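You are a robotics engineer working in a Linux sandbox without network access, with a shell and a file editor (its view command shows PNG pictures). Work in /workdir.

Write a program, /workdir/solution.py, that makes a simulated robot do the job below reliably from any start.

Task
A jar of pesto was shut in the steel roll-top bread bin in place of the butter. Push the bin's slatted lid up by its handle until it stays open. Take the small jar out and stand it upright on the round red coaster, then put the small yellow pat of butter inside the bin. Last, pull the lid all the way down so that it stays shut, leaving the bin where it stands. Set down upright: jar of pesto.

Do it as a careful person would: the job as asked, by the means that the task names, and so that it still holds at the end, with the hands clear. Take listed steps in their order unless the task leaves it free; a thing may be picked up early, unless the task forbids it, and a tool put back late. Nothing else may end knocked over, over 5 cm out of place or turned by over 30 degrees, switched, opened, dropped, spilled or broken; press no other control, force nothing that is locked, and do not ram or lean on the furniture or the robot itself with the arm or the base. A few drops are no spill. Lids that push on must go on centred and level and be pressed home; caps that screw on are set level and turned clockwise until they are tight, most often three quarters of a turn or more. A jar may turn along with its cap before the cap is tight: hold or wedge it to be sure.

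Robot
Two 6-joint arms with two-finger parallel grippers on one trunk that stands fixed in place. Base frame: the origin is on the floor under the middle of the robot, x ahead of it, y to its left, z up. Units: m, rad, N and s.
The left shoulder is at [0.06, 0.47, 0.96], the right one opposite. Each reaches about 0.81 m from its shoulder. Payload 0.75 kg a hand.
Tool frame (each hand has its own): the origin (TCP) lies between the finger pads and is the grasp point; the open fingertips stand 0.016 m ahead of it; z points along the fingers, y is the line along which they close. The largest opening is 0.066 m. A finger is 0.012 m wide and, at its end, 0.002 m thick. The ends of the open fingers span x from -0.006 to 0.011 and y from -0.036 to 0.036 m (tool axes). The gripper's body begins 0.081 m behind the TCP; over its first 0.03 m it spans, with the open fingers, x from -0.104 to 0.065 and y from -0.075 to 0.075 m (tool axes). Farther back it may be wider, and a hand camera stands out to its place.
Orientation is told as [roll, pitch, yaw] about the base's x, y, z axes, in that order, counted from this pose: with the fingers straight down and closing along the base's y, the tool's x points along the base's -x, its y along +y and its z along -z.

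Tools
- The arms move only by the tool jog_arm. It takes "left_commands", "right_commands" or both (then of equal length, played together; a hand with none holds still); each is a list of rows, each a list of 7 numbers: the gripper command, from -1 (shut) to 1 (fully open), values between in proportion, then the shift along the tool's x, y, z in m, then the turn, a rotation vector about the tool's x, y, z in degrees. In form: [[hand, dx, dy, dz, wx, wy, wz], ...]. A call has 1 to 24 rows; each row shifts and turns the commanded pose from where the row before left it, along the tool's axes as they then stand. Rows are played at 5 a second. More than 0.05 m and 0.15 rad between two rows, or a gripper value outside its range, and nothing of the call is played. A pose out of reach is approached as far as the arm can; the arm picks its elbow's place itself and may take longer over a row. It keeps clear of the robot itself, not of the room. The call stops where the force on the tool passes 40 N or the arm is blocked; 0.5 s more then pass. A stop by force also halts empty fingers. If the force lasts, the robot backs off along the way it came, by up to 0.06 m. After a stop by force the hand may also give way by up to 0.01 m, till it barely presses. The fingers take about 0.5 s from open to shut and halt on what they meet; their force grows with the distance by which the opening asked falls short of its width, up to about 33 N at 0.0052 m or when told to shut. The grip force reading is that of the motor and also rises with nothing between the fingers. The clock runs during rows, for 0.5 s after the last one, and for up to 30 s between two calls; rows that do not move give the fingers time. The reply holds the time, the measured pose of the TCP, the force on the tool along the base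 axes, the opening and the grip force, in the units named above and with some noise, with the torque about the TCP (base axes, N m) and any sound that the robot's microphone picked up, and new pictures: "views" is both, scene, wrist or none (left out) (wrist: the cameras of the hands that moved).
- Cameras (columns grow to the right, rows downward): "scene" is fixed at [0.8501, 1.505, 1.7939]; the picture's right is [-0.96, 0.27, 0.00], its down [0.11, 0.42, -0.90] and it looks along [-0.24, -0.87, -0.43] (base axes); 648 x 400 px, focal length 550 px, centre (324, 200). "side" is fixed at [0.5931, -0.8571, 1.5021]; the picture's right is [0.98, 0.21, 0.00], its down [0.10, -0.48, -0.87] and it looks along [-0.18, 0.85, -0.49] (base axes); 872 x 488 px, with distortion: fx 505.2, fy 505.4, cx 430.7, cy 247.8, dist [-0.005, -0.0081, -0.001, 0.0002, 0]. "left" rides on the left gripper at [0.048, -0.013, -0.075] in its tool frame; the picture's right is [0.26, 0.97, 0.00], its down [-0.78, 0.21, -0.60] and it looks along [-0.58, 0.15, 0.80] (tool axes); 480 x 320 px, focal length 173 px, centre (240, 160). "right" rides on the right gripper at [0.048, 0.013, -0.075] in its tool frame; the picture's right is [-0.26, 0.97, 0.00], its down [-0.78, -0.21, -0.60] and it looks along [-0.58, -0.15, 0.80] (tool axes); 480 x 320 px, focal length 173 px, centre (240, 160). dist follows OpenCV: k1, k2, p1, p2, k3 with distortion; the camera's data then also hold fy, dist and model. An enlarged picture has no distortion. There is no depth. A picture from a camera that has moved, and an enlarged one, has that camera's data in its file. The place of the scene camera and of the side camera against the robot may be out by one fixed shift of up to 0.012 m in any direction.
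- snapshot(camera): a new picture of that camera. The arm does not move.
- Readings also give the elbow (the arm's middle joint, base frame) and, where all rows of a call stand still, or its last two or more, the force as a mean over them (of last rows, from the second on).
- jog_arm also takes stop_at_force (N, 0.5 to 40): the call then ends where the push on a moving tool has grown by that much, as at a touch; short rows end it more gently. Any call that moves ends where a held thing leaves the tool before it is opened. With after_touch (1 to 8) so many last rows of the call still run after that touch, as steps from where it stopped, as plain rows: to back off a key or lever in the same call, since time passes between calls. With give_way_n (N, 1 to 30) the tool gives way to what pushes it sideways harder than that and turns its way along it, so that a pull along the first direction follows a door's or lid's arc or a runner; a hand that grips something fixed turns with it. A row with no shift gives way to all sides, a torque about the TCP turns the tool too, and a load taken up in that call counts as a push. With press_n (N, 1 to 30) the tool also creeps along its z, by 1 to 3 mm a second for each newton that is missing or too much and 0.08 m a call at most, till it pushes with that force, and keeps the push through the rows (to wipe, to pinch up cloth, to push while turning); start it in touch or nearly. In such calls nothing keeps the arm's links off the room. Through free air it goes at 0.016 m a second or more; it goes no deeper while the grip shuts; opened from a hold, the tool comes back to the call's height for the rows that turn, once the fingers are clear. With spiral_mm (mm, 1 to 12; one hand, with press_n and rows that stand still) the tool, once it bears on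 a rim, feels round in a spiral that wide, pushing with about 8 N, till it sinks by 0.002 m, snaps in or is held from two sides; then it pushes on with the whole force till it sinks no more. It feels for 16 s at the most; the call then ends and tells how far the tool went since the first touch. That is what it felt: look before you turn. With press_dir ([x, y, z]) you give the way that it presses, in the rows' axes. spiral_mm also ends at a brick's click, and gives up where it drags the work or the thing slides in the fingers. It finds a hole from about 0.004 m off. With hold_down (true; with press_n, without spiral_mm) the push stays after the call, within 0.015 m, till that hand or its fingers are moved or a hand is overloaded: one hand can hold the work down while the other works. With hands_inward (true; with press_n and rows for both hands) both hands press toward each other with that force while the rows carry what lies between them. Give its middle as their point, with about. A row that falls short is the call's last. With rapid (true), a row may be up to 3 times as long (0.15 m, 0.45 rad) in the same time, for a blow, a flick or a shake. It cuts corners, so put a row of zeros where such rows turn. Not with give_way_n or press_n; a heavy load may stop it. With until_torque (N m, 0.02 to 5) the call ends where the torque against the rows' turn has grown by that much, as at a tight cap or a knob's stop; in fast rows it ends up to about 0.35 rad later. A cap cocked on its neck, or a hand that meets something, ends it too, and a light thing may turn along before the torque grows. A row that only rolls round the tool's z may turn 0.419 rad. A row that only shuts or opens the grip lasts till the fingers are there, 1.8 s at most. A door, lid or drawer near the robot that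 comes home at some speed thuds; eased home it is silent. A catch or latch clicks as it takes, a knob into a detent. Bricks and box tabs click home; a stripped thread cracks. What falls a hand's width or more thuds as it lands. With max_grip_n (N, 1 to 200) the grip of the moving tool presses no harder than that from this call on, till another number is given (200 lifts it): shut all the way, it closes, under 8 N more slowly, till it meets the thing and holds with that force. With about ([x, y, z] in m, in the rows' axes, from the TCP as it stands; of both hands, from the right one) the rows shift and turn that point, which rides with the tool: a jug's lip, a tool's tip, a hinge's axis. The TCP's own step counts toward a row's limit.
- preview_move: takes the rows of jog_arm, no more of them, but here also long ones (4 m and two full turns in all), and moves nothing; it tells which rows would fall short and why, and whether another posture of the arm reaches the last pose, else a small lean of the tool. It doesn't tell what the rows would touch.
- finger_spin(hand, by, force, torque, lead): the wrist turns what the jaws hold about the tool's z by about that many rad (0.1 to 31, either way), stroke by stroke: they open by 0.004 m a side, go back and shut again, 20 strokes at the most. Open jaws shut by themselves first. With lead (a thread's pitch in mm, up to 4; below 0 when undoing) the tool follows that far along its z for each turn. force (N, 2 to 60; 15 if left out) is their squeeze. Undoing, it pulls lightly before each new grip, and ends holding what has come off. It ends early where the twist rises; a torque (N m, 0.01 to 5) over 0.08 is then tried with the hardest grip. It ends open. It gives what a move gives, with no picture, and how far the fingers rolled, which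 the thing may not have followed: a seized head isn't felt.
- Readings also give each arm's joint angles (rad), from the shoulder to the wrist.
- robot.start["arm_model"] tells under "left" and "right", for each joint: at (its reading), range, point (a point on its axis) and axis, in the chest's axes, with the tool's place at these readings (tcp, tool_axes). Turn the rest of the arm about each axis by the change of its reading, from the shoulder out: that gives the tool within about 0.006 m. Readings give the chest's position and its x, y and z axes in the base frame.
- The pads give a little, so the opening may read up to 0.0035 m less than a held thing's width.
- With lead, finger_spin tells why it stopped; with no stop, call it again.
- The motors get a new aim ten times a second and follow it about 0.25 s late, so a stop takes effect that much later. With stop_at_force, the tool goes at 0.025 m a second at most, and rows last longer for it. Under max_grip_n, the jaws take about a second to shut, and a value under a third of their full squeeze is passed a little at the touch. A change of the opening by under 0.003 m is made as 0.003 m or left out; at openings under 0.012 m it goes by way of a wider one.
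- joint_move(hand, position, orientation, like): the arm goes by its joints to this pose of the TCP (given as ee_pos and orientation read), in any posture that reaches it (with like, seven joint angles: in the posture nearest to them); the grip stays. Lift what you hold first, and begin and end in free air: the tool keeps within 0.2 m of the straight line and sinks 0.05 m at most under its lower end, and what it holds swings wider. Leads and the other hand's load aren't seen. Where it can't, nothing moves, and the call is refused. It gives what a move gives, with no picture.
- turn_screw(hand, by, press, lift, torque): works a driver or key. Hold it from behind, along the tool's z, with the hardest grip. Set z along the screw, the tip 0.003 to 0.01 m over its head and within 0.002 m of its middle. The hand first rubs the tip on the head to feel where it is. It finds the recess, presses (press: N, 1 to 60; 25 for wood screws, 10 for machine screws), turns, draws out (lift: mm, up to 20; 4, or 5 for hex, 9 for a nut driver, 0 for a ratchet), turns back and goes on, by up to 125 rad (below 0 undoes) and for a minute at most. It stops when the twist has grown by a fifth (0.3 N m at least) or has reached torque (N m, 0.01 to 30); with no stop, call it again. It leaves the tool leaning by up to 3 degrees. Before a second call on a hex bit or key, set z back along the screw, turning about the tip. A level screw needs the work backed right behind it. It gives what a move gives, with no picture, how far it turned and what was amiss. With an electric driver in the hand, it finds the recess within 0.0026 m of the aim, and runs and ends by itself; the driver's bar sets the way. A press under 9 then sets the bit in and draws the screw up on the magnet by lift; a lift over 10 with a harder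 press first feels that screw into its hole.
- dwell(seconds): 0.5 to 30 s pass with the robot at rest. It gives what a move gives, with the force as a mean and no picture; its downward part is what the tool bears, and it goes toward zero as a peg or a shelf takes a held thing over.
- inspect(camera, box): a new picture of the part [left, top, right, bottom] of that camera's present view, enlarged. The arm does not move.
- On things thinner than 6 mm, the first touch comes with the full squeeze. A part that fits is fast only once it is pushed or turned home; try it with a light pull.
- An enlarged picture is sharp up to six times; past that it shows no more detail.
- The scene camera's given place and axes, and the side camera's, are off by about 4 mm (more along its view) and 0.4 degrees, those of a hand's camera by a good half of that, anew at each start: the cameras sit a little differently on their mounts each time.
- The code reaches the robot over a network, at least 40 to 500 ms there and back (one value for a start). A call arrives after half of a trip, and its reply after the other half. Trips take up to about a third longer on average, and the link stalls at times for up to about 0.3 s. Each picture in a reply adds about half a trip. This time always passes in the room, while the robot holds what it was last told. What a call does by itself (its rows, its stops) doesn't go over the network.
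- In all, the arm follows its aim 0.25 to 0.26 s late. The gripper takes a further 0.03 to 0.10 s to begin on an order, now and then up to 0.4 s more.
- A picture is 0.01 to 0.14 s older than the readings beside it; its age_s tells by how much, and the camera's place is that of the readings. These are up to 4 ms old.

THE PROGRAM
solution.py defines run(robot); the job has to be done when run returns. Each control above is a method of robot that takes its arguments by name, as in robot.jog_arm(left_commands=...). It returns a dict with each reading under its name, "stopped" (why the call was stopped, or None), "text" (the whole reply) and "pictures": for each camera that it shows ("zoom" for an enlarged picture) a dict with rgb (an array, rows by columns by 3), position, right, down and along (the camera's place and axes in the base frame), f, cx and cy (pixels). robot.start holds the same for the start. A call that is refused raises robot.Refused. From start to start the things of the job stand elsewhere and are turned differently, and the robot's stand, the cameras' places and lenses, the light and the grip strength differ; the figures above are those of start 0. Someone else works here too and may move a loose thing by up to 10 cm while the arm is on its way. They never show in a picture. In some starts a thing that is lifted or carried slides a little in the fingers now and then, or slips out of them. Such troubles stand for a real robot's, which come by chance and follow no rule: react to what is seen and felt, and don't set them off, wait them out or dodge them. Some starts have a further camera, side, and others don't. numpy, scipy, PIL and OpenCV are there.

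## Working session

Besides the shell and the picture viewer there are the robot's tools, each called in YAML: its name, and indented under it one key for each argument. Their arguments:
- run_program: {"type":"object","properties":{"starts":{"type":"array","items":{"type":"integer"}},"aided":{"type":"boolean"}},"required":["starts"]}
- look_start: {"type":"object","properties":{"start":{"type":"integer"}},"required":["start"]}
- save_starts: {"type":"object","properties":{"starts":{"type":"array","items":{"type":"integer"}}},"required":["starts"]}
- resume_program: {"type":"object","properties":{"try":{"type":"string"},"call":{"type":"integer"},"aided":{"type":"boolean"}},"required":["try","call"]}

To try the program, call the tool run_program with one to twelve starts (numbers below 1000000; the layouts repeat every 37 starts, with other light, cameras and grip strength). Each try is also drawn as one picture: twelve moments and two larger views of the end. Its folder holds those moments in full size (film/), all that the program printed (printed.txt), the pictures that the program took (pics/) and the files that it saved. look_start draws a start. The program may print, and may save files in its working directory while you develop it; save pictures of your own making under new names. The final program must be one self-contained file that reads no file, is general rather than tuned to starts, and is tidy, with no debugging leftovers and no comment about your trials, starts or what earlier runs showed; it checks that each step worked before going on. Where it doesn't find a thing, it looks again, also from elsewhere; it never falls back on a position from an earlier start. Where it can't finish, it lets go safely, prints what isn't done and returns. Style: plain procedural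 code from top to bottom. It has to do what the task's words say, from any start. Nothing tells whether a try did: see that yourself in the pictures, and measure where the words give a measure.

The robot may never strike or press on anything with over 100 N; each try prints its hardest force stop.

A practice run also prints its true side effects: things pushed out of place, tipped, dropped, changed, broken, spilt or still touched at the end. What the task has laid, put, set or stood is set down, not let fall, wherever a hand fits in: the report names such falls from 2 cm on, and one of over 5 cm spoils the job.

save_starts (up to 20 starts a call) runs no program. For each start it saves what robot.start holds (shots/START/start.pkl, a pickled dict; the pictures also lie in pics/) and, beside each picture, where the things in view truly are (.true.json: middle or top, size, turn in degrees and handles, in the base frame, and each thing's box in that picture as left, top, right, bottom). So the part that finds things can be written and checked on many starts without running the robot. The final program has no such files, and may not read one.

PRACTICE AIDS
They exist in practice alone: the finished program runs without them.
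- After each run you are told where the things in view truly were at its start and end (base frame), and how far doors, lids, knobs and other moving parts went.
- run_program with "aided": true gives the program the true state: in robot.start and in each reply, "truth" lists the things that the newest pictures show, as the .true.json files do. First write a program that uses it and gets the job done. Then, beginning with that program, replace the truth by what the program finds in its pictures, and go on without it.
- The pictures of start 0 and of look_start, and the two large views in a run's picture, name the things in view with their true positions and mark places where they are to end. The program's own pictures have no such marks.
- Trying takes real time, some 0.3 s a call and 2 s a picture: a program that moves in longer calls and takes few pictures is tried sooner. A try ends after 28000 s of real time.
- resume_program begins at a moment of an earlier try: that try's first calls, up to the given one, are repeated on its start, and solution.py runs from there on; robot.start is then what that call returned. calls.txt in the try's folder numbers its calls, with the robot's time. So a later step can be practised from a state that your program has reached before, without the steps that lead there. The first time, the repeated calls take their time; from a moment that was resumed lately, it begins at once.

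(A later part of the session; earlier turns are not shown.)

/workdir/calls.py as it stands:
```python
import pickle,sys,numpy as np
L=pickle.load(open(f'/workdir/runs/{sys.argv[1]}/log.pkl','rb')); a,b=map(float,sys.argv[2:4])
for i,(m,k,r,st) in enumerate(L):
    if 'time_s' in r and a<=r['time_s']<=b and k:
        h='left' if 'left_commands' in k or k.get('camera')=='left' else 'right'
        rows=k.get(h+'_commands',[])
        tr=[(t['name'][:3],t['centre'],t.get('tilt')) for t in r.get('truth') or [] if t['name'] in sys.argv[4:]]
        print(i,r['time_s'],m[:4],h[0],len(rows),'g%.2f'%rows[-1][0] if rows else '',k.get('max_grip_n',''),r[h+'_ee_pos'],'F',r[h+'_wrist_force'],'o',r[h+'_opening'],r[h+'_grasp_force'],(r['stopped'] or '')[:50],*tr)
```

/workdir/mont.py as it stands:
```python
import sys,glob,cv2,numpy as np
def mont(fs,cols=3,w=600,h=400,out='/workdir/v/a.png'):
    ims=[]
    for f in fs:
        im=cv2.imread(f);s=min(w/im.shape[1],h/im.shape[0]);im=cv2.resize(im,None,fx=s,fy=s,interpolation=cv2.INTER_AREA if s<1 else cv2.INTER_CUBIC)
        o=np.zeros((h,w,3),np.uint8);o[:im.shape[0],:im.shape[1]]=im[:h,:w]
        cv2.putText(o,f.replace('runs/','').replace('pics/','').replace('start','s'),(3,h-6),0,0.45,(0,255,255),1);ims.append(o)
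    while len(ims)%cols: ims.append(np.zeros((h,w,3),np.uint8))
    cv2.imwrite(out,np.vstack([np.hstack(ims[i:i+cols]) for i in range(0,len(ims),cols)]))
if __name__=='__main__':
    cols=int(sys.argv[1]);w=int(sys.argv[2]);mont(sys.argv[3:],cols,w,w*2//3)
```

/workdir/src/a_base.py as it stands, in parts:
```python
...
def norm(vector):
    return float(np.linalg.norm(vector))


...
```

```bash
cd /workdir && python - <<'EOF'
import pickle
L=pickle.load(open('/workdir/runs/013_start49/log.pkl','rb'))
for i in (45,46,47,49,50,51):
    r=L[i][2]
    print(i,[l for l in r['text'].split('\n') if not l.startswith(('left_','right_','chest','time_s','truth'))][:6], [k for k in r if not k.startswith(('left_','right_'))])
EOF
sed -n 46,52p runs/013_start49/calls.txt | cut -c1-300; grep -v "^\[.*\] move.* 0 \|known\|fingers" runs/013_start60/trace.txt | cut -c1-190 | sed -n 12,62p
```

```text
45 ["left joints allow a turn about the tool's z of: [1.222, -4.887]"] ['stopped', 'text', 'time_s', "left joints allow a turn about the tool's z of", 'chest position', 'chest axes', 'truth', 'pictures']
46 ['left hand out of reach, approached as far as the arm can: row 10 (row 10: joint 4, 6 at its end (1 is at the shoulder); short by 0.005 m and 0.035 rad)', "left joints allow a turn about the tool's z of: [0.175, -6.109]"] ['stopped', 'text', 'time_s', 'left hand out of reach, approached as far as the arm can', "left joints allow a turn about the tool's z of", 'chest position', 'chest axes', 'truth', 'pictures']
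47 ["left hand out of reach, approached as far as the arm can: row 1 (row 1: the arm can't take that pose from this posture; short by 0.016 m and 0.105 rad)", "left joints allow a turn about the tool's z of: [0.349, -6.109]"] ['stopped', 'text', 'time_s', 'left hand out of reach, approached as far as the arm can', "left joints allow a turn about the tool's z of", 'chest position', 'chest axes', 'truth', 'pictures']
49 ["left hand out of reach, approached as far as the arm can: row 1 (row 1: the arm can't take that pose from this posture; short by 0.017 m and 0.105 rad)", "left joints allow a turn about the tool's z of: [0.873, -5.585]"] ['stopped', 'text', 'time_s', 'left hand out of reach, approached as far as the arm can', "left joints allow a turn about the tool's z of", 'chest position', 'chest axes', 'truth', 'pictures']
50 ["left joints allow a turn about the tool's z of: [1.571, -4.363]"] ['stopped', 'text', 'time_s', "left joints allow a turn about the tool's z of", 'chest position', 'chest axes', 'truth', 'pictures']
51 ['left hand out of reach, approached as far as the arm can: row 2 (row 2: the arm is stretched; short by 0.004 m and 0.017 rad)', "left joints allow a turn about the tool's z of: [1.92, -4.189]"] ['stopped', 'text', 'time_s', 'left hand out of reach, approached as far as the arm can', "left joints allow a turn about the tool's z of", 'chest position', 'chest axes', 'truth', 'pictures']
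46 125.4 s jog_arm
47 126.6 s jog_arm
48 127.8 s jog_arm
49 128.9 s jog_arm
50 134.8 s jog_arm
51 135.9 s jog_arm
52 136.8 s jog_arm
[63] sight right fit 0.36 matched 210 of 411, 1.7 sigma
[66] look 28 right jar 0.38 d0.45 z-1 [-0.05  -0.071] [-1 -2] | butter 0.89 d0.32 z-1 [-0.042 -0.451] [ 6 -1] | coaster 0.98 d0.37 z0 [ 0.015 -0.3  ] [4 0] |
[70] look 30 right jar 0.86 d0.31 z5 [-0.054 -0.076] [-5 -7] | coaster 0.98 d0.32 z3 [ 0.011 -0.3  ] [0 0] |
[70] clear 0.10743437229500705 0.08669282783382667 0.10743437190255835
[70] !leg jar left 1.3 [-11.  27.] [-24.  27.] [-0.076 -0.3  ]
[70] route right [ 0.02 -0.03 -0.04 -0.02 -0.12  0.01] gap 33 (ends 34 264) elbow 1.10 wrist 0.98
[81] route left [-0.03  0.06  0.03 -0.04  0.05  0.05] gap 22 (ends 99 22) elbow 1.58 wrist 0.63
[87] look 33 left jar 0.90 d0.16 z-0 [-0.045 -0.07 ] [ 4 -1] |
[88] look 35 left jar 0.86 d0.15 z0 [-0.043 -0.07 ] [ 5 -1] |
[92] grip before left jar opening 0.066 tcp-foot [ 4.8 -0.  40.1]
[95] grip gripped left jar opening 0.0456 tcp-foot [ 5.5 -1.  40.1]
[96] route left [-0.09 -0.01  0.07 -0.08  0.02  0.05] gap 19 (ends 19 21) elbow 0.83 wrist 0.55
[103] move left 1 [1.6 0.5 3. ]
[105] grip down left jar opening 0.0456 tcp-foot [ 3.7 -1.5 45. ]
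[112] look 46 left butter 0.56 d0.38 z0 [-0.04  -0.455] [ 9 -5] |
[114] look 48 left butter 0.64 d0.44 z0 [-0.04  -0.453] [ 8 -3] |
[114] route left [-0.05  0.09 -0.01 -0.01  0.09 -0.01] gap 75 (ends 76 97) elbow 1.07 wrist 1.16
[120] route right [-0.03 -0.08 -0.   -0.04 -0.03 -0.01] gap 37 (ends 264 37) elbow 1.10 wrist 0.98
[126] look 51 right coaster 0.46 d0.33 z1 [ 0.015 -0.3  ] [4 0] |
[128] look 53 right butter 0.91 d0.32 z-1 [-0.042 -0.451] [ 6 -1] |
[131] look 55 right jar 0.92 d0.36 z1 [-0.082 -0.298] [ 1 -2] | butter 0.95 d0.33 z-0 [-0.042 -0.449] [6 0] | coaster 0.90 d0.42 z-0 [ 0.015 -0.299] [4 1] |
[131] clear 0.10743437229500705 0.08669282783382667 0.107447908420317
[135] look 57 right jar 0.91 d0.21 z3 [-0.082 -0.3  ] [ 1 -3] | coaster 0.99 d0.25 z2 [ 0.012 -0.301] [1 0] |
[135] !leg jar right 0.1 [69. 42.] [58. 42.] [ 0.013 -0.3  ]
[135] route right [-0.03  0.    0.01 -0.02 -0.    0.03] gap 17 (ends 53 17) elbow 1.48 wrist 0.66
[139] look 59 right jar 0.96 d0.16 z0 [-0.082 -0.297] [ 1 -1] | coaster 0.98 d0.21 z2 [ 0.011 -0.3  ] [0 1] |
[142] grip before right jar opening 0.066 tcp-foot [-0.3  4.3 38.6]
[145] grip gripped right jar opening 0.0488 tcp-foot [ 1.6  4.8 39.8]
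[146] route right [-0.02  0.    0.01 -0.03  0.02  0.03] gap 20 (ends 20 31) elbow 1.27 wrist 0.60
[150] stopped right stopped in row 8 (right hand): the held thing left the tool; the commanded pose is now the measured one
[151] move right 1 [-0.2 -0.1 12.9]
[152] move right 2 [ 1.  -0.1 12.2]
[154] move right 3 [ 1.8  0.4 12. ]
[157] move right 1 [ 3.5 -1.6 16.6]
[158] move right 2 [ 1.6 -0.5 15.7]
[159] move right 3 [ 0.3 -0.1 15.5]
[161] grip down right jar opening 0.0414 tcp-foot [-0.3  7.6 76.4]
[166] move right 1 [-5.  -0.6 -3.5]
[166] route right [-0.01 -0.03  0.03 -0.01 -0.01  0.02] gap 10 (ends 10 92) elbow 1.77 wrist 0.69
[170] look 77 right butter 0.88 d0.26 z-2 [-0.041 -0.451] [ 8 -1] |
[172] look 79 right butter 0.88 d0.37 z-0 [-0.042 -0.451] [ 7 -2] |
[175] look 81 right coaster 0.36 d0.29 z0 [-0.048 -0.315] [5 0] |
[177] look 83 right butter 0.85 d0.32 z-1 [-0.041 -0.451] [ 7 -1] |
[180] look 85 right jar 0.72 d0.34 z2 [-0.108 -0.305] [-4 -1] | butter 0.94 d0.33 z-1 [-0.042 -0.45 ] [6 0] | coaster 0.65 d0.37 z-0 [-0.049 -0.316] [5 0] |
[180] clear 0.12163710909241619 0.07660501230356484 0.11334573501528651
[183] look 87 right butter 0.90 d0.24 z-3 [-0.041 -0.45 ] [ 8 -1] |
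[186] look 89 right butter 0.92 d0.35 z-0 [-0.042 -0.451] [ 6 -2] |
[188] look 91 right butter 0.86 d0.32 z-1 [-0.042 -0.451] [ 6 -1] |
[190] look 93 right jar 0.69 d0.34 z2 [-0.107 -0.305] [-3 -1] | butter 0.94 d0.33 z-1 [-0.042 -0.449] [7 0] | coaster 0.64 d0.37 z-1 [-0.048 -0.315] [6 0] |
[190] !leg jar right 0.1 [70. 40.] [64. 40.] [-0.048 -0.315]
[190] route right [-0.02 -0.   -0.   -0.02 -0.02  0.02] gap 18 (ends 180 18) elbow 1.89 wrist 0.61
```

View /workdir/runs/013_start60/film.png

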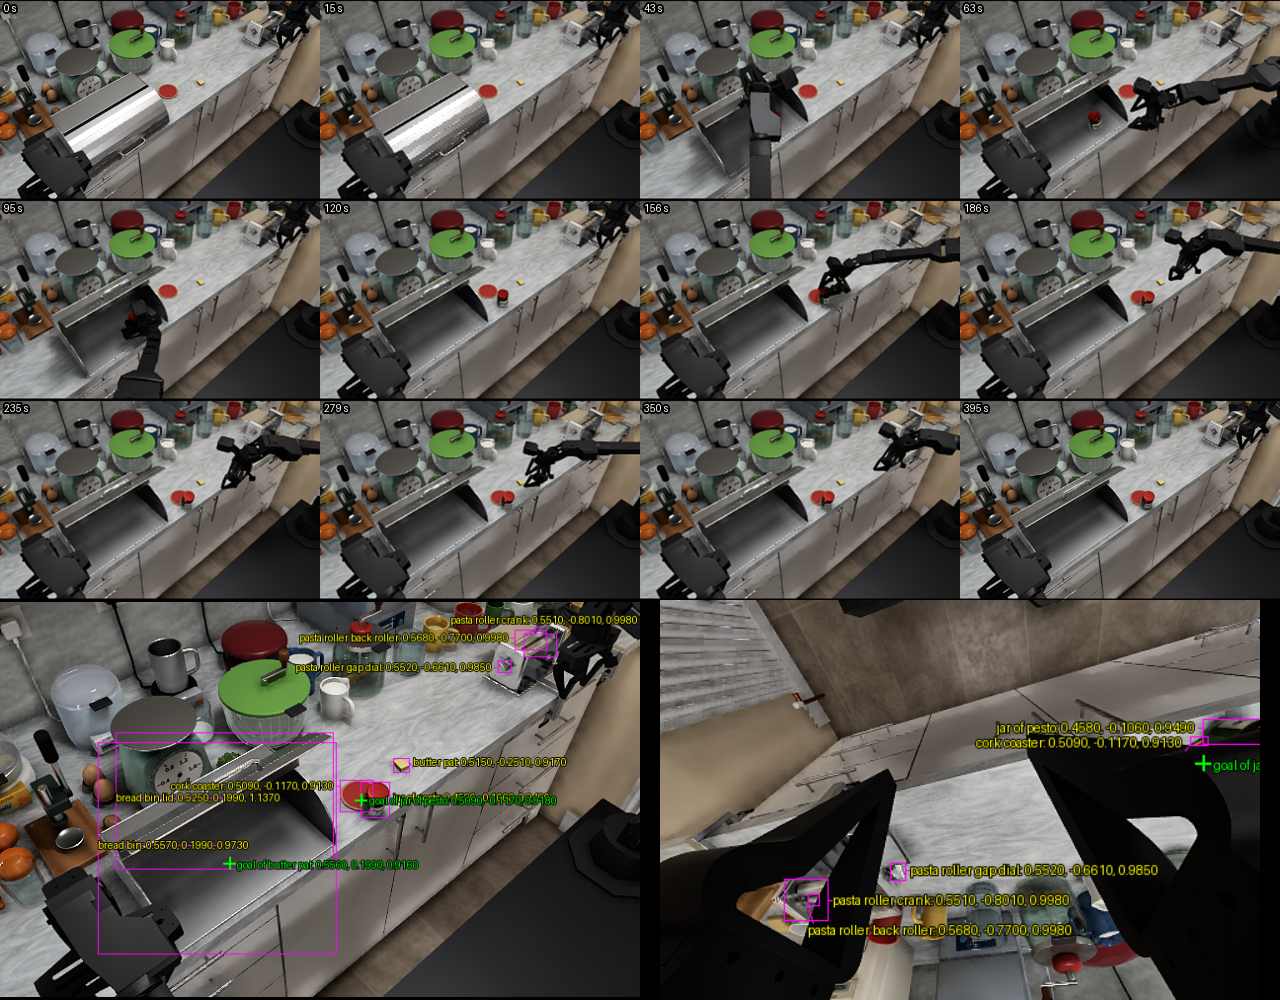

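```bash
cd /workdir && python calls.py 013_start60 142 167 | cut -c1-170; grep -l "out of reach" runs/01[123]_*/calls.txt; python - <<'EOF'
import pickle,glob
for f in sorted(glob.glob('/workdir/runs/01[123]_*/log.pkl')):
    L=pickle.load(open(f,'rb'))
    n=[(i,l[:140]) for i,(m,k,r,s) in enumerate(L) for l in r['text'].split('\n') if 'out of reach' in l or 'short' in l]
    if n: print(f,len(n),n[0])
EOF
cd runs/013_start60 && python ../../mont.py 3 440 dbg_046_look.jpg dbg_051_look.jpg dbg_055_look.jpg dbg_077_look.jpg dbg_085_look.jpg $(ls dbg_09[5-9]_look.jpg | head -1)
```

```text
60 142.3 jog_ r 7 g1.00  [0.4788, -0.097, 0.9473] F [-13.1, -9.5, 1.3] o 0.066 0.1 
61 145.1 jog_ r 7 g-1.00 20 [0.4807, -0.0965, 0.9485] F [-10.1, -8.4, 1.0] o 0.0488 19.3 
62 146.5 jog_ r 4 g-1.00  [0.4796, -0.0978, 0.9646] F [-0.6, 1.2, -10.5] o 0.0488 18.5 
63 150.1 jog_ r 8 g-1.00  [0.5729, -0.0995, 0.987] F [1.0, -0.6, 2.2] o 0.0412 19.3 stopped in row 8 (right hand): the held thing left
64 151.3 jog_ r 3 g-1.00  [0.5753, -0.1025, 0.9876] F [-19.7, -8.8, -3.6] o 0.0412 18.5 
65 152.5 jog_ r 3 g-1.00  [0.5765, -0.1025, 0.9869] F [-1.7, -1.3, 4.9] o 0.0412 18.4 
66 153.7 jog_ r 3 g-1.00  [0.5773, -0.102, 0.9867] F [1.1, -1.7, 11.7] o 0.0412 19.2 
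67 155.6 jog_ r 6 g-1.00  [0.4861, -0.1032, 0.9872] F [15.3, 7.8, 5.7] o 0.0412 18.7 
68 156.6 jog_ r 2 g-1.00  [0.4837, -0.1025, 0.9867] F [7.7, 2.7, 15.4] o 0.0412 18.7 
69 157.6 jog_ r 2 g-1.00  [0.4818, -0.1014, 0.9858] F [12.2, 0.9, 18.1] o 0.0412 19.2 
70 158.6 jog_ r 2 g-1.00  [0.4805, -0.1009, 0.9856] F [6.9, 1.0, 15.9] o 0.0412 19.3 
71 161.2 jog_ r 10 g-1.00  [0.4793, -0.0962, 0.9851] F [0.9, -4.1, 31.0] o 0.0414 18.5 
72 162.6 jog_ r 3 g1.00 200 [0.4727, -0.0996, 0.9357] F [1.7, 0.8, 3.6] o 0.066 0.0 
73 164.8 jog_ r 8 g1.00  [0.4478, -0.139, 0.9712] F [13.0, 9.8, -2.9] o 0.066 0.0 
74 166.0 jog_ r 3 g1.00  [0.4525, -0.1413, 0.9771] F [-3.2, 0.8, -7.7] o 0.066 0.1 
/workdir/runs/013_start49/log.pkl 6 (46, 'left hand out of reach, approached as far as the arm can: row 10 (row 10: joint 4, 6 at its end (1 is at the shoulder); short by 0.005 m and')
```

View /workdir/v/a.png

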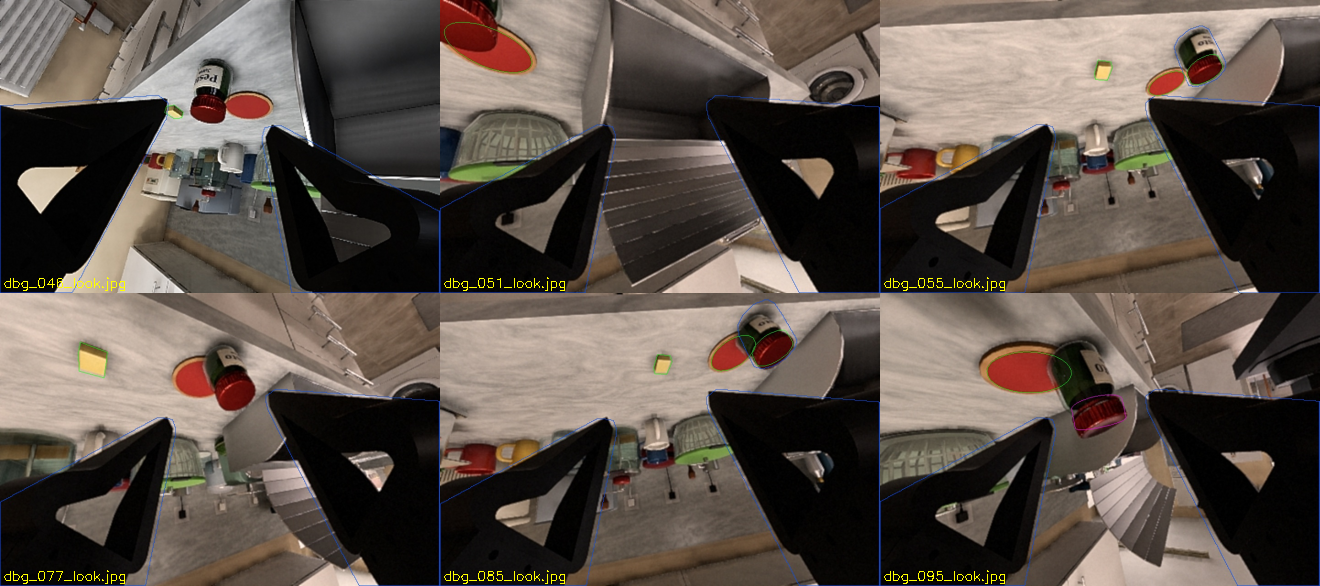

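```bash
cd /workdir && grep -h "route" runs/01[123]_*/trace.txt | sed 's/.*route //; s/\[.*\]//' | awk '{g=$3; e1=$5; e2=$6+0; w=$10; el=$8; if (g<10 || w<0.35 || el<0.68) print}' | sort -k3 -n | head -50; grep -h "route" runs/01[123]_*/trace.txt | wc -l; grep -c BAD plan_*.txt; grep -h BAD plan_*.txt | cut -c1-220
```

```text
left  gap 0 (ends 0 25) elbow 0.83 wrist 0.57
left  gap 0 (ends 0 26) elbow 0.25 wrist 0.61
left  gap 0 (ends 0 26) elbow 1.29 wrist 0.28
left  gap 0 (ends 24 22) elbow 0.20 wrist 0.43
left  gap 1 (ends 16 1) elbow 1.48 wrist 0.09
left  gap 2 (ends 4 26) elbow 1.47 wrist 0.08
left  gap 3 (ends 3 26) elbow 1.47 wrist 0.27
left  gap 8 (ends 8 26) elbow 0.69 wrist 0.42
left  gap 12 (ends 118 12) elbow 1.58 wrist 0.17
right  gap 18 (ends 18 31) elbow 0.85 wrist 0.33
left  gap 21 (ends 21 49) elbow 1.03 wrist 0.30
left  gap 22 (ends 231 22) elbow 1.20 wrist 0.34
left  gap 23 (ends 137 23) elbow 1.56 wrist 0.33
451
plan_butter.txt:0
plan_coaster.txt:0
plan_jar.txt:1
plan_none.txt:0
20 BAD jar [   9 -143] | l 9.3 -41/23 g 4 e0.74 > -25/23 g34 e1.42 [-87 -80] 5.1s
```

```bash
cd /workdir && grep -H "route" runs/01[123]_*/trace.txt | grep "gap [0-9] " | cut -c1-150; cut -c1-200 plan_jar.txt | sed 's/| r [0-9.]* .*|/|/' | cut -c1-150; for r in 011_start13 012_start17 013_start48 013_start49 013_start51 013_start54 012_start1; do python - $r <<'EOF'
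import pickle,sys,numpy as np
L=pickle.load(open(f'/workdir/runs/{sys.argv[1]}/log.pkl','rb')); last={}; held=False
for i,(m,k,r,s) in enumerate(L):
    for t in r.get('truth') or []:
        if t['name'] in ('jar of pesto','butter pat','cork coaster'):
            c=np.array(t['centre'])
            if t['name'] in last and np.linalg.norm(c-last[t['name']])>.02: print(sys.argv[1],i,r['time_s'],t['name'][:6],np.round((c-last[t['name']])*1000),end=' ; ')
            last[t['name']]=c
print()
EOF
done
```

```text
runs/011_start13/trace.txt:[119] route left [-0.02  0.02  0.02 -0.04  0.02  0.04] gap 8 (ends 8 26) elbow 0.69 wrist 0.42
runs/012_start32/trace.txt:[335] route left [-0.05 -0.    0.08 -0.13  0.03  0.02] gap 0 (ends 24 22) elbow 0.20 wrist 0.43
runs/012_start32/trace.txt:[352] route left [-0.05 -0.07  0.03 -0.13 -0.08  0.12] gap 0 (ends 0 26) elbow 0.25 wrist 0.61
runs/013_start48/trace.txt:[119] route left [-0.03  0.04  0.05 -0.04  0.04  0.07] gap 3 (ends 3 26) elbow 1.47 wrist 0.27
runs/013_start49/trace.txt:[121] route left [-0.06 -0.01  0.04 -0.06 -0.    0.06] gap 2 (ends 4 26) elbow 1.47 wrist 0.08
runs/013_start49/trace.txt:[129] route left [-0.01  0.03 -0.02 -0.09  0.11  0.01] gap 1 (ends 16 1) elbow 1.48 wrist 0.09
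runs/013_start49/trace.txt:[146] route left [-0.05 -0.02 -0.02 -0.02  0.11 -0.02] gap 0 (ends 0 25) elbow 0.83 wrist 0.57
runs/013_start51/trace.txt:[111] route left [-0.02  0.01  0.01 -0.05  0.02  0.03] gap 0 (ends 0 26) elbow 1.29 wrist 0.28
 0 ok  jar [12  7] | l 1.9  -0/23 g12 e1.20 > -15/23 g35 e1.39 [-87 -80] r 0.1  23/38 g25 e1.07 >  39/38 g34 e1.08  | r 0.4  23/49 g30 e1.22 >  11/39 
 1 ok  jar [-75  -4] | l 1.1  -5/24 g33 e1.90 > -19/24 g13 e0.81  | r 1.5  33/47 g29 e1.43 >  28/30 g15 e0.87 [ -96 -100] l 0.1 -62/51 g31 e1.49 > -24
 2 ok  jar [ -15 -132] | l 2.4 -56/23 g11 e1.18 > -14/23 g35 e1.60 [-87 -80] r 0.3  25/28 g21 e0.93 >   2/28 g25 e1.29  | r 0.8  65/46 g28 e1.61 >  18
 3 ok  jar [-97 -86] | r 1.5 -17/43 g24 e1.05 >  28/28 g15 e0.90 [ -96 -100] l 0.1 -62/50 g31 e1.50 > -20/50 g24 e1.49 [-56 -60] 4.2s
 4 ok  jar [ -46 -147] | l 1.5 -61/32 g13 e0.87 > -75/32 g26 e1.32 [-87 -80] r 0.1  19/38 g30 e1.47 >  50/38 g27 e1.28  | r 0.1  25/57 g35 e1.77 >  27
 5 ok  jar [-91   8] | l 1.1 -60/41 g32 e1.70 > -15/41 g44 e1.41 [-87 -80] r 0.3  25/28 g20 e0.94 >   8/28 g42 e1.78  | r 1.1  17/46 g28 e1.64 >  18/3
 6 ok  jar [-75  -2] | r 0.2  46/52 g32 e2.16 >  42/53 g21 e1.27 [-62 -37] 1.3s
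 7 ok  jar [ -1 -18] | r 0.2  -3/58 g36 e1.92 >  21/52 g21 e1.14 [-59 -61] 1.4s
 8 ok  jar [-40  -7] | l 1.3  -8/40 g26 e1.55 > -17/40 g43 e1.58 [-87 -80] r 0.5  18/29 g17 e0.88 >  61/29 g26 e1.24  | r 1.0  43/42 g23 e2.08 >  12/3
 9 ok  jar [ -50 -134] | l 1.3 -63/29 g14 e1.60 > -72/29 g21 e1.83 [-87 -80] r 0.2  26/35 g23 e1.01 >  63/35 g36 e1.65  | r 0.8  -2/49 g30 e2.04 >  15
10 ok  jar [ 36 -91] | r 0.1  58/51 g31 e2.08 >  32/50 g23 e1.15 [-56 -43] 4.6s
11 ok  jar [ 4 13] | l 1.4  -1/25 g15 e1.81 >  -2/25 g12 e0.86  | r 1.2  52/49 g30 e2.05 >  22/33 g17 e0.83 [-78 -98] 1.3s
12 ok  jar [ 27 -58] | l 6.2   5/25 g 6 e1.34 > -19/25 g23 e1.83 [-87 -80] r 0.1  29/37 g23 e1.06 >  62/37 g30 e1.48  | r 0.4  -5/46 g28 e1.84 >  36/3
13 ok  jar [-98 -53] | r 0.2  57/51 g31 e1.23 >  35/53 g22 e1.34 [-61 -50] 1.5s
14 ok  jar [-101 -105] | r 0.6  36/46 g28 e1.55 >  11/39 g19 e0.91 [ -66 -105] 1.4s
15 ok  jar [ -12 -136] | l 2.2 -36/26 g 9 e0.90 > -24/26 g26 e1.39 [-87 -80] r 0.1  20/38 g32 e1.52 >  48/38 g40 e1.38  | r 0.1 -12/48 g29 e2.05 >  20
16 ok  jar [9 1] | r 0.2  45/48 g29 e2.12 >  28/51 g23 e1.14 [-57 -48] 3.5s
17 ok  jar [ -84 -152] | r 1.3  31/52 g32 e1.95
18 ok  jar [-16  14] | l 1.1  -1/32 g20 e1.67 > -17/32 g39 e1.69 [-87 -80] r 0.2  25/37 g23 e1.00 >  58/37 g39 e1.39  | r 0.6   8/52 g32 e1.85 >  31/3
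19 ok  jar [-29 -20] | l 1.3  -5/28 g19 e1.83 > -24/28 g15 e0.88 [ -75 -300] r 0.1  14/40 g43 e1.67 >  57/40 g44 e1.47  | r 1.3  -1/41 g22 e1.68 >  21
20 BAD jar [   9 -143] | l 9.3 -41/23 g 4 e0.74 > -25/23 g34 e1.42 [-87 -80] 5.1s
21 ok  jar [   5 -122] | r 0.2  16/57 g35 e1.84 >  18/53 g22 e1.13 [-60 -66] 4.6s
22 ok  jar [-61 -21] | r 0.1   1/51 g31 e1.99 >  25/49 g23 e1.15 [-57 -47] 1.3s
23 ok  jar [-100 -138] | r 1.4 -11/37 g15 e1.92 >  23/30 g15 e0.89 [-78 -94] 1.2s
24 ok  jar [ -15 -125] | l 1.8 -27/28 g11 e1.40 > -14/28 g37 e1.70 [-87 -80] r 0.2  25/36 g22 e1.02 >  55/36 g37 e1.75  | r 0.5 -25/45 g28 e1.69 >  29
25 ok  jar [-33  11] | l 1.0  -9/36 g27 e1.77 > -18/36 g41 e1.68 [-87 -80] r 0.1  22/38 g25 e1.15 >  55/38 g40 e1.59  | r 0.4  17/48 g14 e1.48 >  25/3
26 ok  jar [ -5 -10] | l 1.2  -4/28 g18 e1.61 > -12/28 g37 e1.69 [-87 -80] r 0.2  25/36 g23 e1.02 >  59/36 g37 e1.61  | r 0.5 -24/45 g27 e1.91 >  31/3
27 ok  jar [   5 -117] | l 2.0 -18/23 g 9 e1.36 > -18/23 g26 e1.80 [-87 -80] r 0.2  27/35 g24 e1.01 >  66/35 g36 e1.74  | r 0.5  37/51 g31 e1.74 >  17
28 ok  jar [-91 -97] | r 0.2  18/57 g35 e2.13 >  23/50 g30 e1.15 [-62 -50] 1.3s
29 ok  jar [  -4 -154] | l 5.2 -54/21 g 5 e1.65 >  -9/21 g28 e1.04  | r 2.1  74/43 g24 e1.80 >  32/26 g12 e0.81 [ -96 -100] l 0.1 -58/52 g32 e1.82 > -
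30 ok  jar [ -88 -117] | r 0.3  26/55 g34 e1.75 >  37/43 g19 e0.93 [-63 -53] 1.3s
31 ok  jar [ -41 -130] | l 1.2 -49/36 g18 e0.90 > -24/36 g41 e1.26 [-87 -80] r 0.1  19/38 g30 e1.48 >  46/38 g30 e1.25  | r 0.2  62/50 g31 e1.50 >  24
32 ok  jar [ -22 -116] | l 1.4 -19/26 g15 e1.78 >   8/26 g11 e0.91  | r 2.1  53/41 g22 e1.74 >  32/25 g13 e0.81 [ -96 -100] l 0.1 -58/52 g32 e1.81 >  
33 ok  jar [ -21 -122] | r 0.1 -15/52 g32 e1.56 >  31/50 g23 e1.14 [-56 -43] 1.3s
34 ok  jar [-95 -23] | r 0.5   3/49 g30 e1.74 >  30/36 g17 e0.89 [-67 -53] 2.2s
35 ok  jar [ -69 -125] | l 1.0 -59/44 g22 e1.39 > -23/44 g45 e1.58 [-87 -80] r 0.2  25/37 g23 e1.00 >  55/37 g38 e1.51  | r 0.7   3/47 g28 e2.09 >  20
36 ok  jar [-88 -39] | r 0.5  21/50 g31 e1.84 >  11/40 g20 e0.94 [-67 -91] 2.3s
011_start13 30 83.8 jar of [  9. -67.   0.] ; 011_start13 43 123.8 jar of [-52.  54.   6.] ; 011_start13 44 126.1 jar of [  3.   0. -23.] ; 011_start13 56 164.5 jar of [-83. -99.  14.] ; 011_start13 58 171.4 jar of [106. -85.  -7.] ; 011_start13 59 173.7 jar of [  2.   1. -23.] ; 011_start13 74 209.1 butter [-192.  128.   77.] ; 011_start13 75 212.6 butter [ 32. 169. -75.] ; 
012_start17 42 109.0 jar of [-23. -66.   0.] ; 012_start17 73 182.4 jar of [-19.  60.   1.] ; 012_start17 75 185.4 jar of [  1.  -4. -22.] ; 012_start17 91 221.7 butter [ -98. -153.    2.] ; 012_start17 103 248.0 jar of [ -72. -191.   -3.] ; 012_start17 105 252.8 jar of [157. -16. 145.] ; 012_start17 106 256.2 jar of [ -27.  -61. -138.] ; 012_start17 123 291.7 butter [-109.  247.   84.] ; 012_start17 124 295.1 butter [ 43. 179. -82.] ; 012_start17 141 332.2 butter [34. 45.  0.] ; 
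013_start48 33 94.9 jar of [-17. -80.   0.] ; 013_start48 45 125.2 jar of [-25.  69.   4.] ; 013_start48 46 127.4 jar of [  1.  -1. -20.] ; 013_start48 60 165.5 jar of [  -2. -175.   -2.] ; 013_start48 74 194.2 butter [ 0.  0. 22.] ; 013_start48 75 199.0 butter [-45. 217. 117.] ; 013_start48 76 202.7 butter [  65.  136. -118.] ; 
013_start49 33 86.3 jar of [ 35. -69.   0.] ; 013_start49 46 125.4 jar of [-55.   9.  26.] ; 013_start49 50 134.8 jar of [ 30. -91.  40.] ; 013_start49 51 135.9 jar of [-31. -27.  31.] ; 013_start49 53 138.2 jar of [  8.  -1. -63.] ; 013_start49 56 142.1 jar of [ -1.  -1. -48.] ; 013_start49 71 181.8 jar of [ 92. -45.  14.] ; 013_start49 71 181.8 cork c [ 16. -19.   0.] ; 013_start49 73 185.0 jar of [  3.   0. -21.] ; 013_start49 88 221.8 jar of [ 15. -31.  -1.] ; 013_start49 104 250.6 butter [-1.  0. 21.] ; 013_start49 105 255.0 butter [-105.  201.   62.] ; 013_start49 106 258.1 butter [ 52. 160. -58.] ; 
013_start51 33 81.5 jar of [ 53. -63.   0.] ; 013_start51 45 114.7 jar of [-99.  52.   7.] ; 013_start51 46 116.7 jar of [  2.  -3. -21.] ; 013_start51 60 153.7 jar of [ -40. -206.  113.] ; 013_start51 61 157.1 jar of [ 189.  -81. -102.] ; 013_start51 63 160.1 jar of [  2.   0. -22.] ; 013_start51 77 189.6 butter [-137.  230.  122.] ; 013_start51 78 193.7 butter [ -12.  195. -113.] ; 013_start51 79 195.7 butter [  2.   0. -21.] ; 
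013_start54 32 81.7 butter [-21. -55.   0.] ; 013_start54 44 113.2 jar of [-40. -10.   6.] ; 013_start54 45 115.3 jar of [  1.  -2. -21.] ; 013_start54 60 155.6 jar of [  60. -262.   -1.] ; 013_start54 74 182.4 butter [-1. -1. 20.] ; 013_start54 75 187.2 butter [-136.  173.   75.] ; 013_start54 76 190.8 butter [ 12. 159. -70.] ; 
012_start1 37 102.3 jar of [-166. -237.   -6.] ; 012_start1 39 106.9 jar of [126.  33.  13.] ; 012_start1 40 109.1 jar of [  2.   1. -24.] ; 012_start1 58 147.2 butter [-43. -60.   0.] ; 012_start1 72 180.5 butter [ 0.  0. 20.] ; 012_start1 73 185.4 butter [-79. 278. 134.] ; 012_start1 74 189.4 butter [ -21.  195. -133.] ; 012_start1 89 228.7 butter [31. 45.  0.] ; 
```

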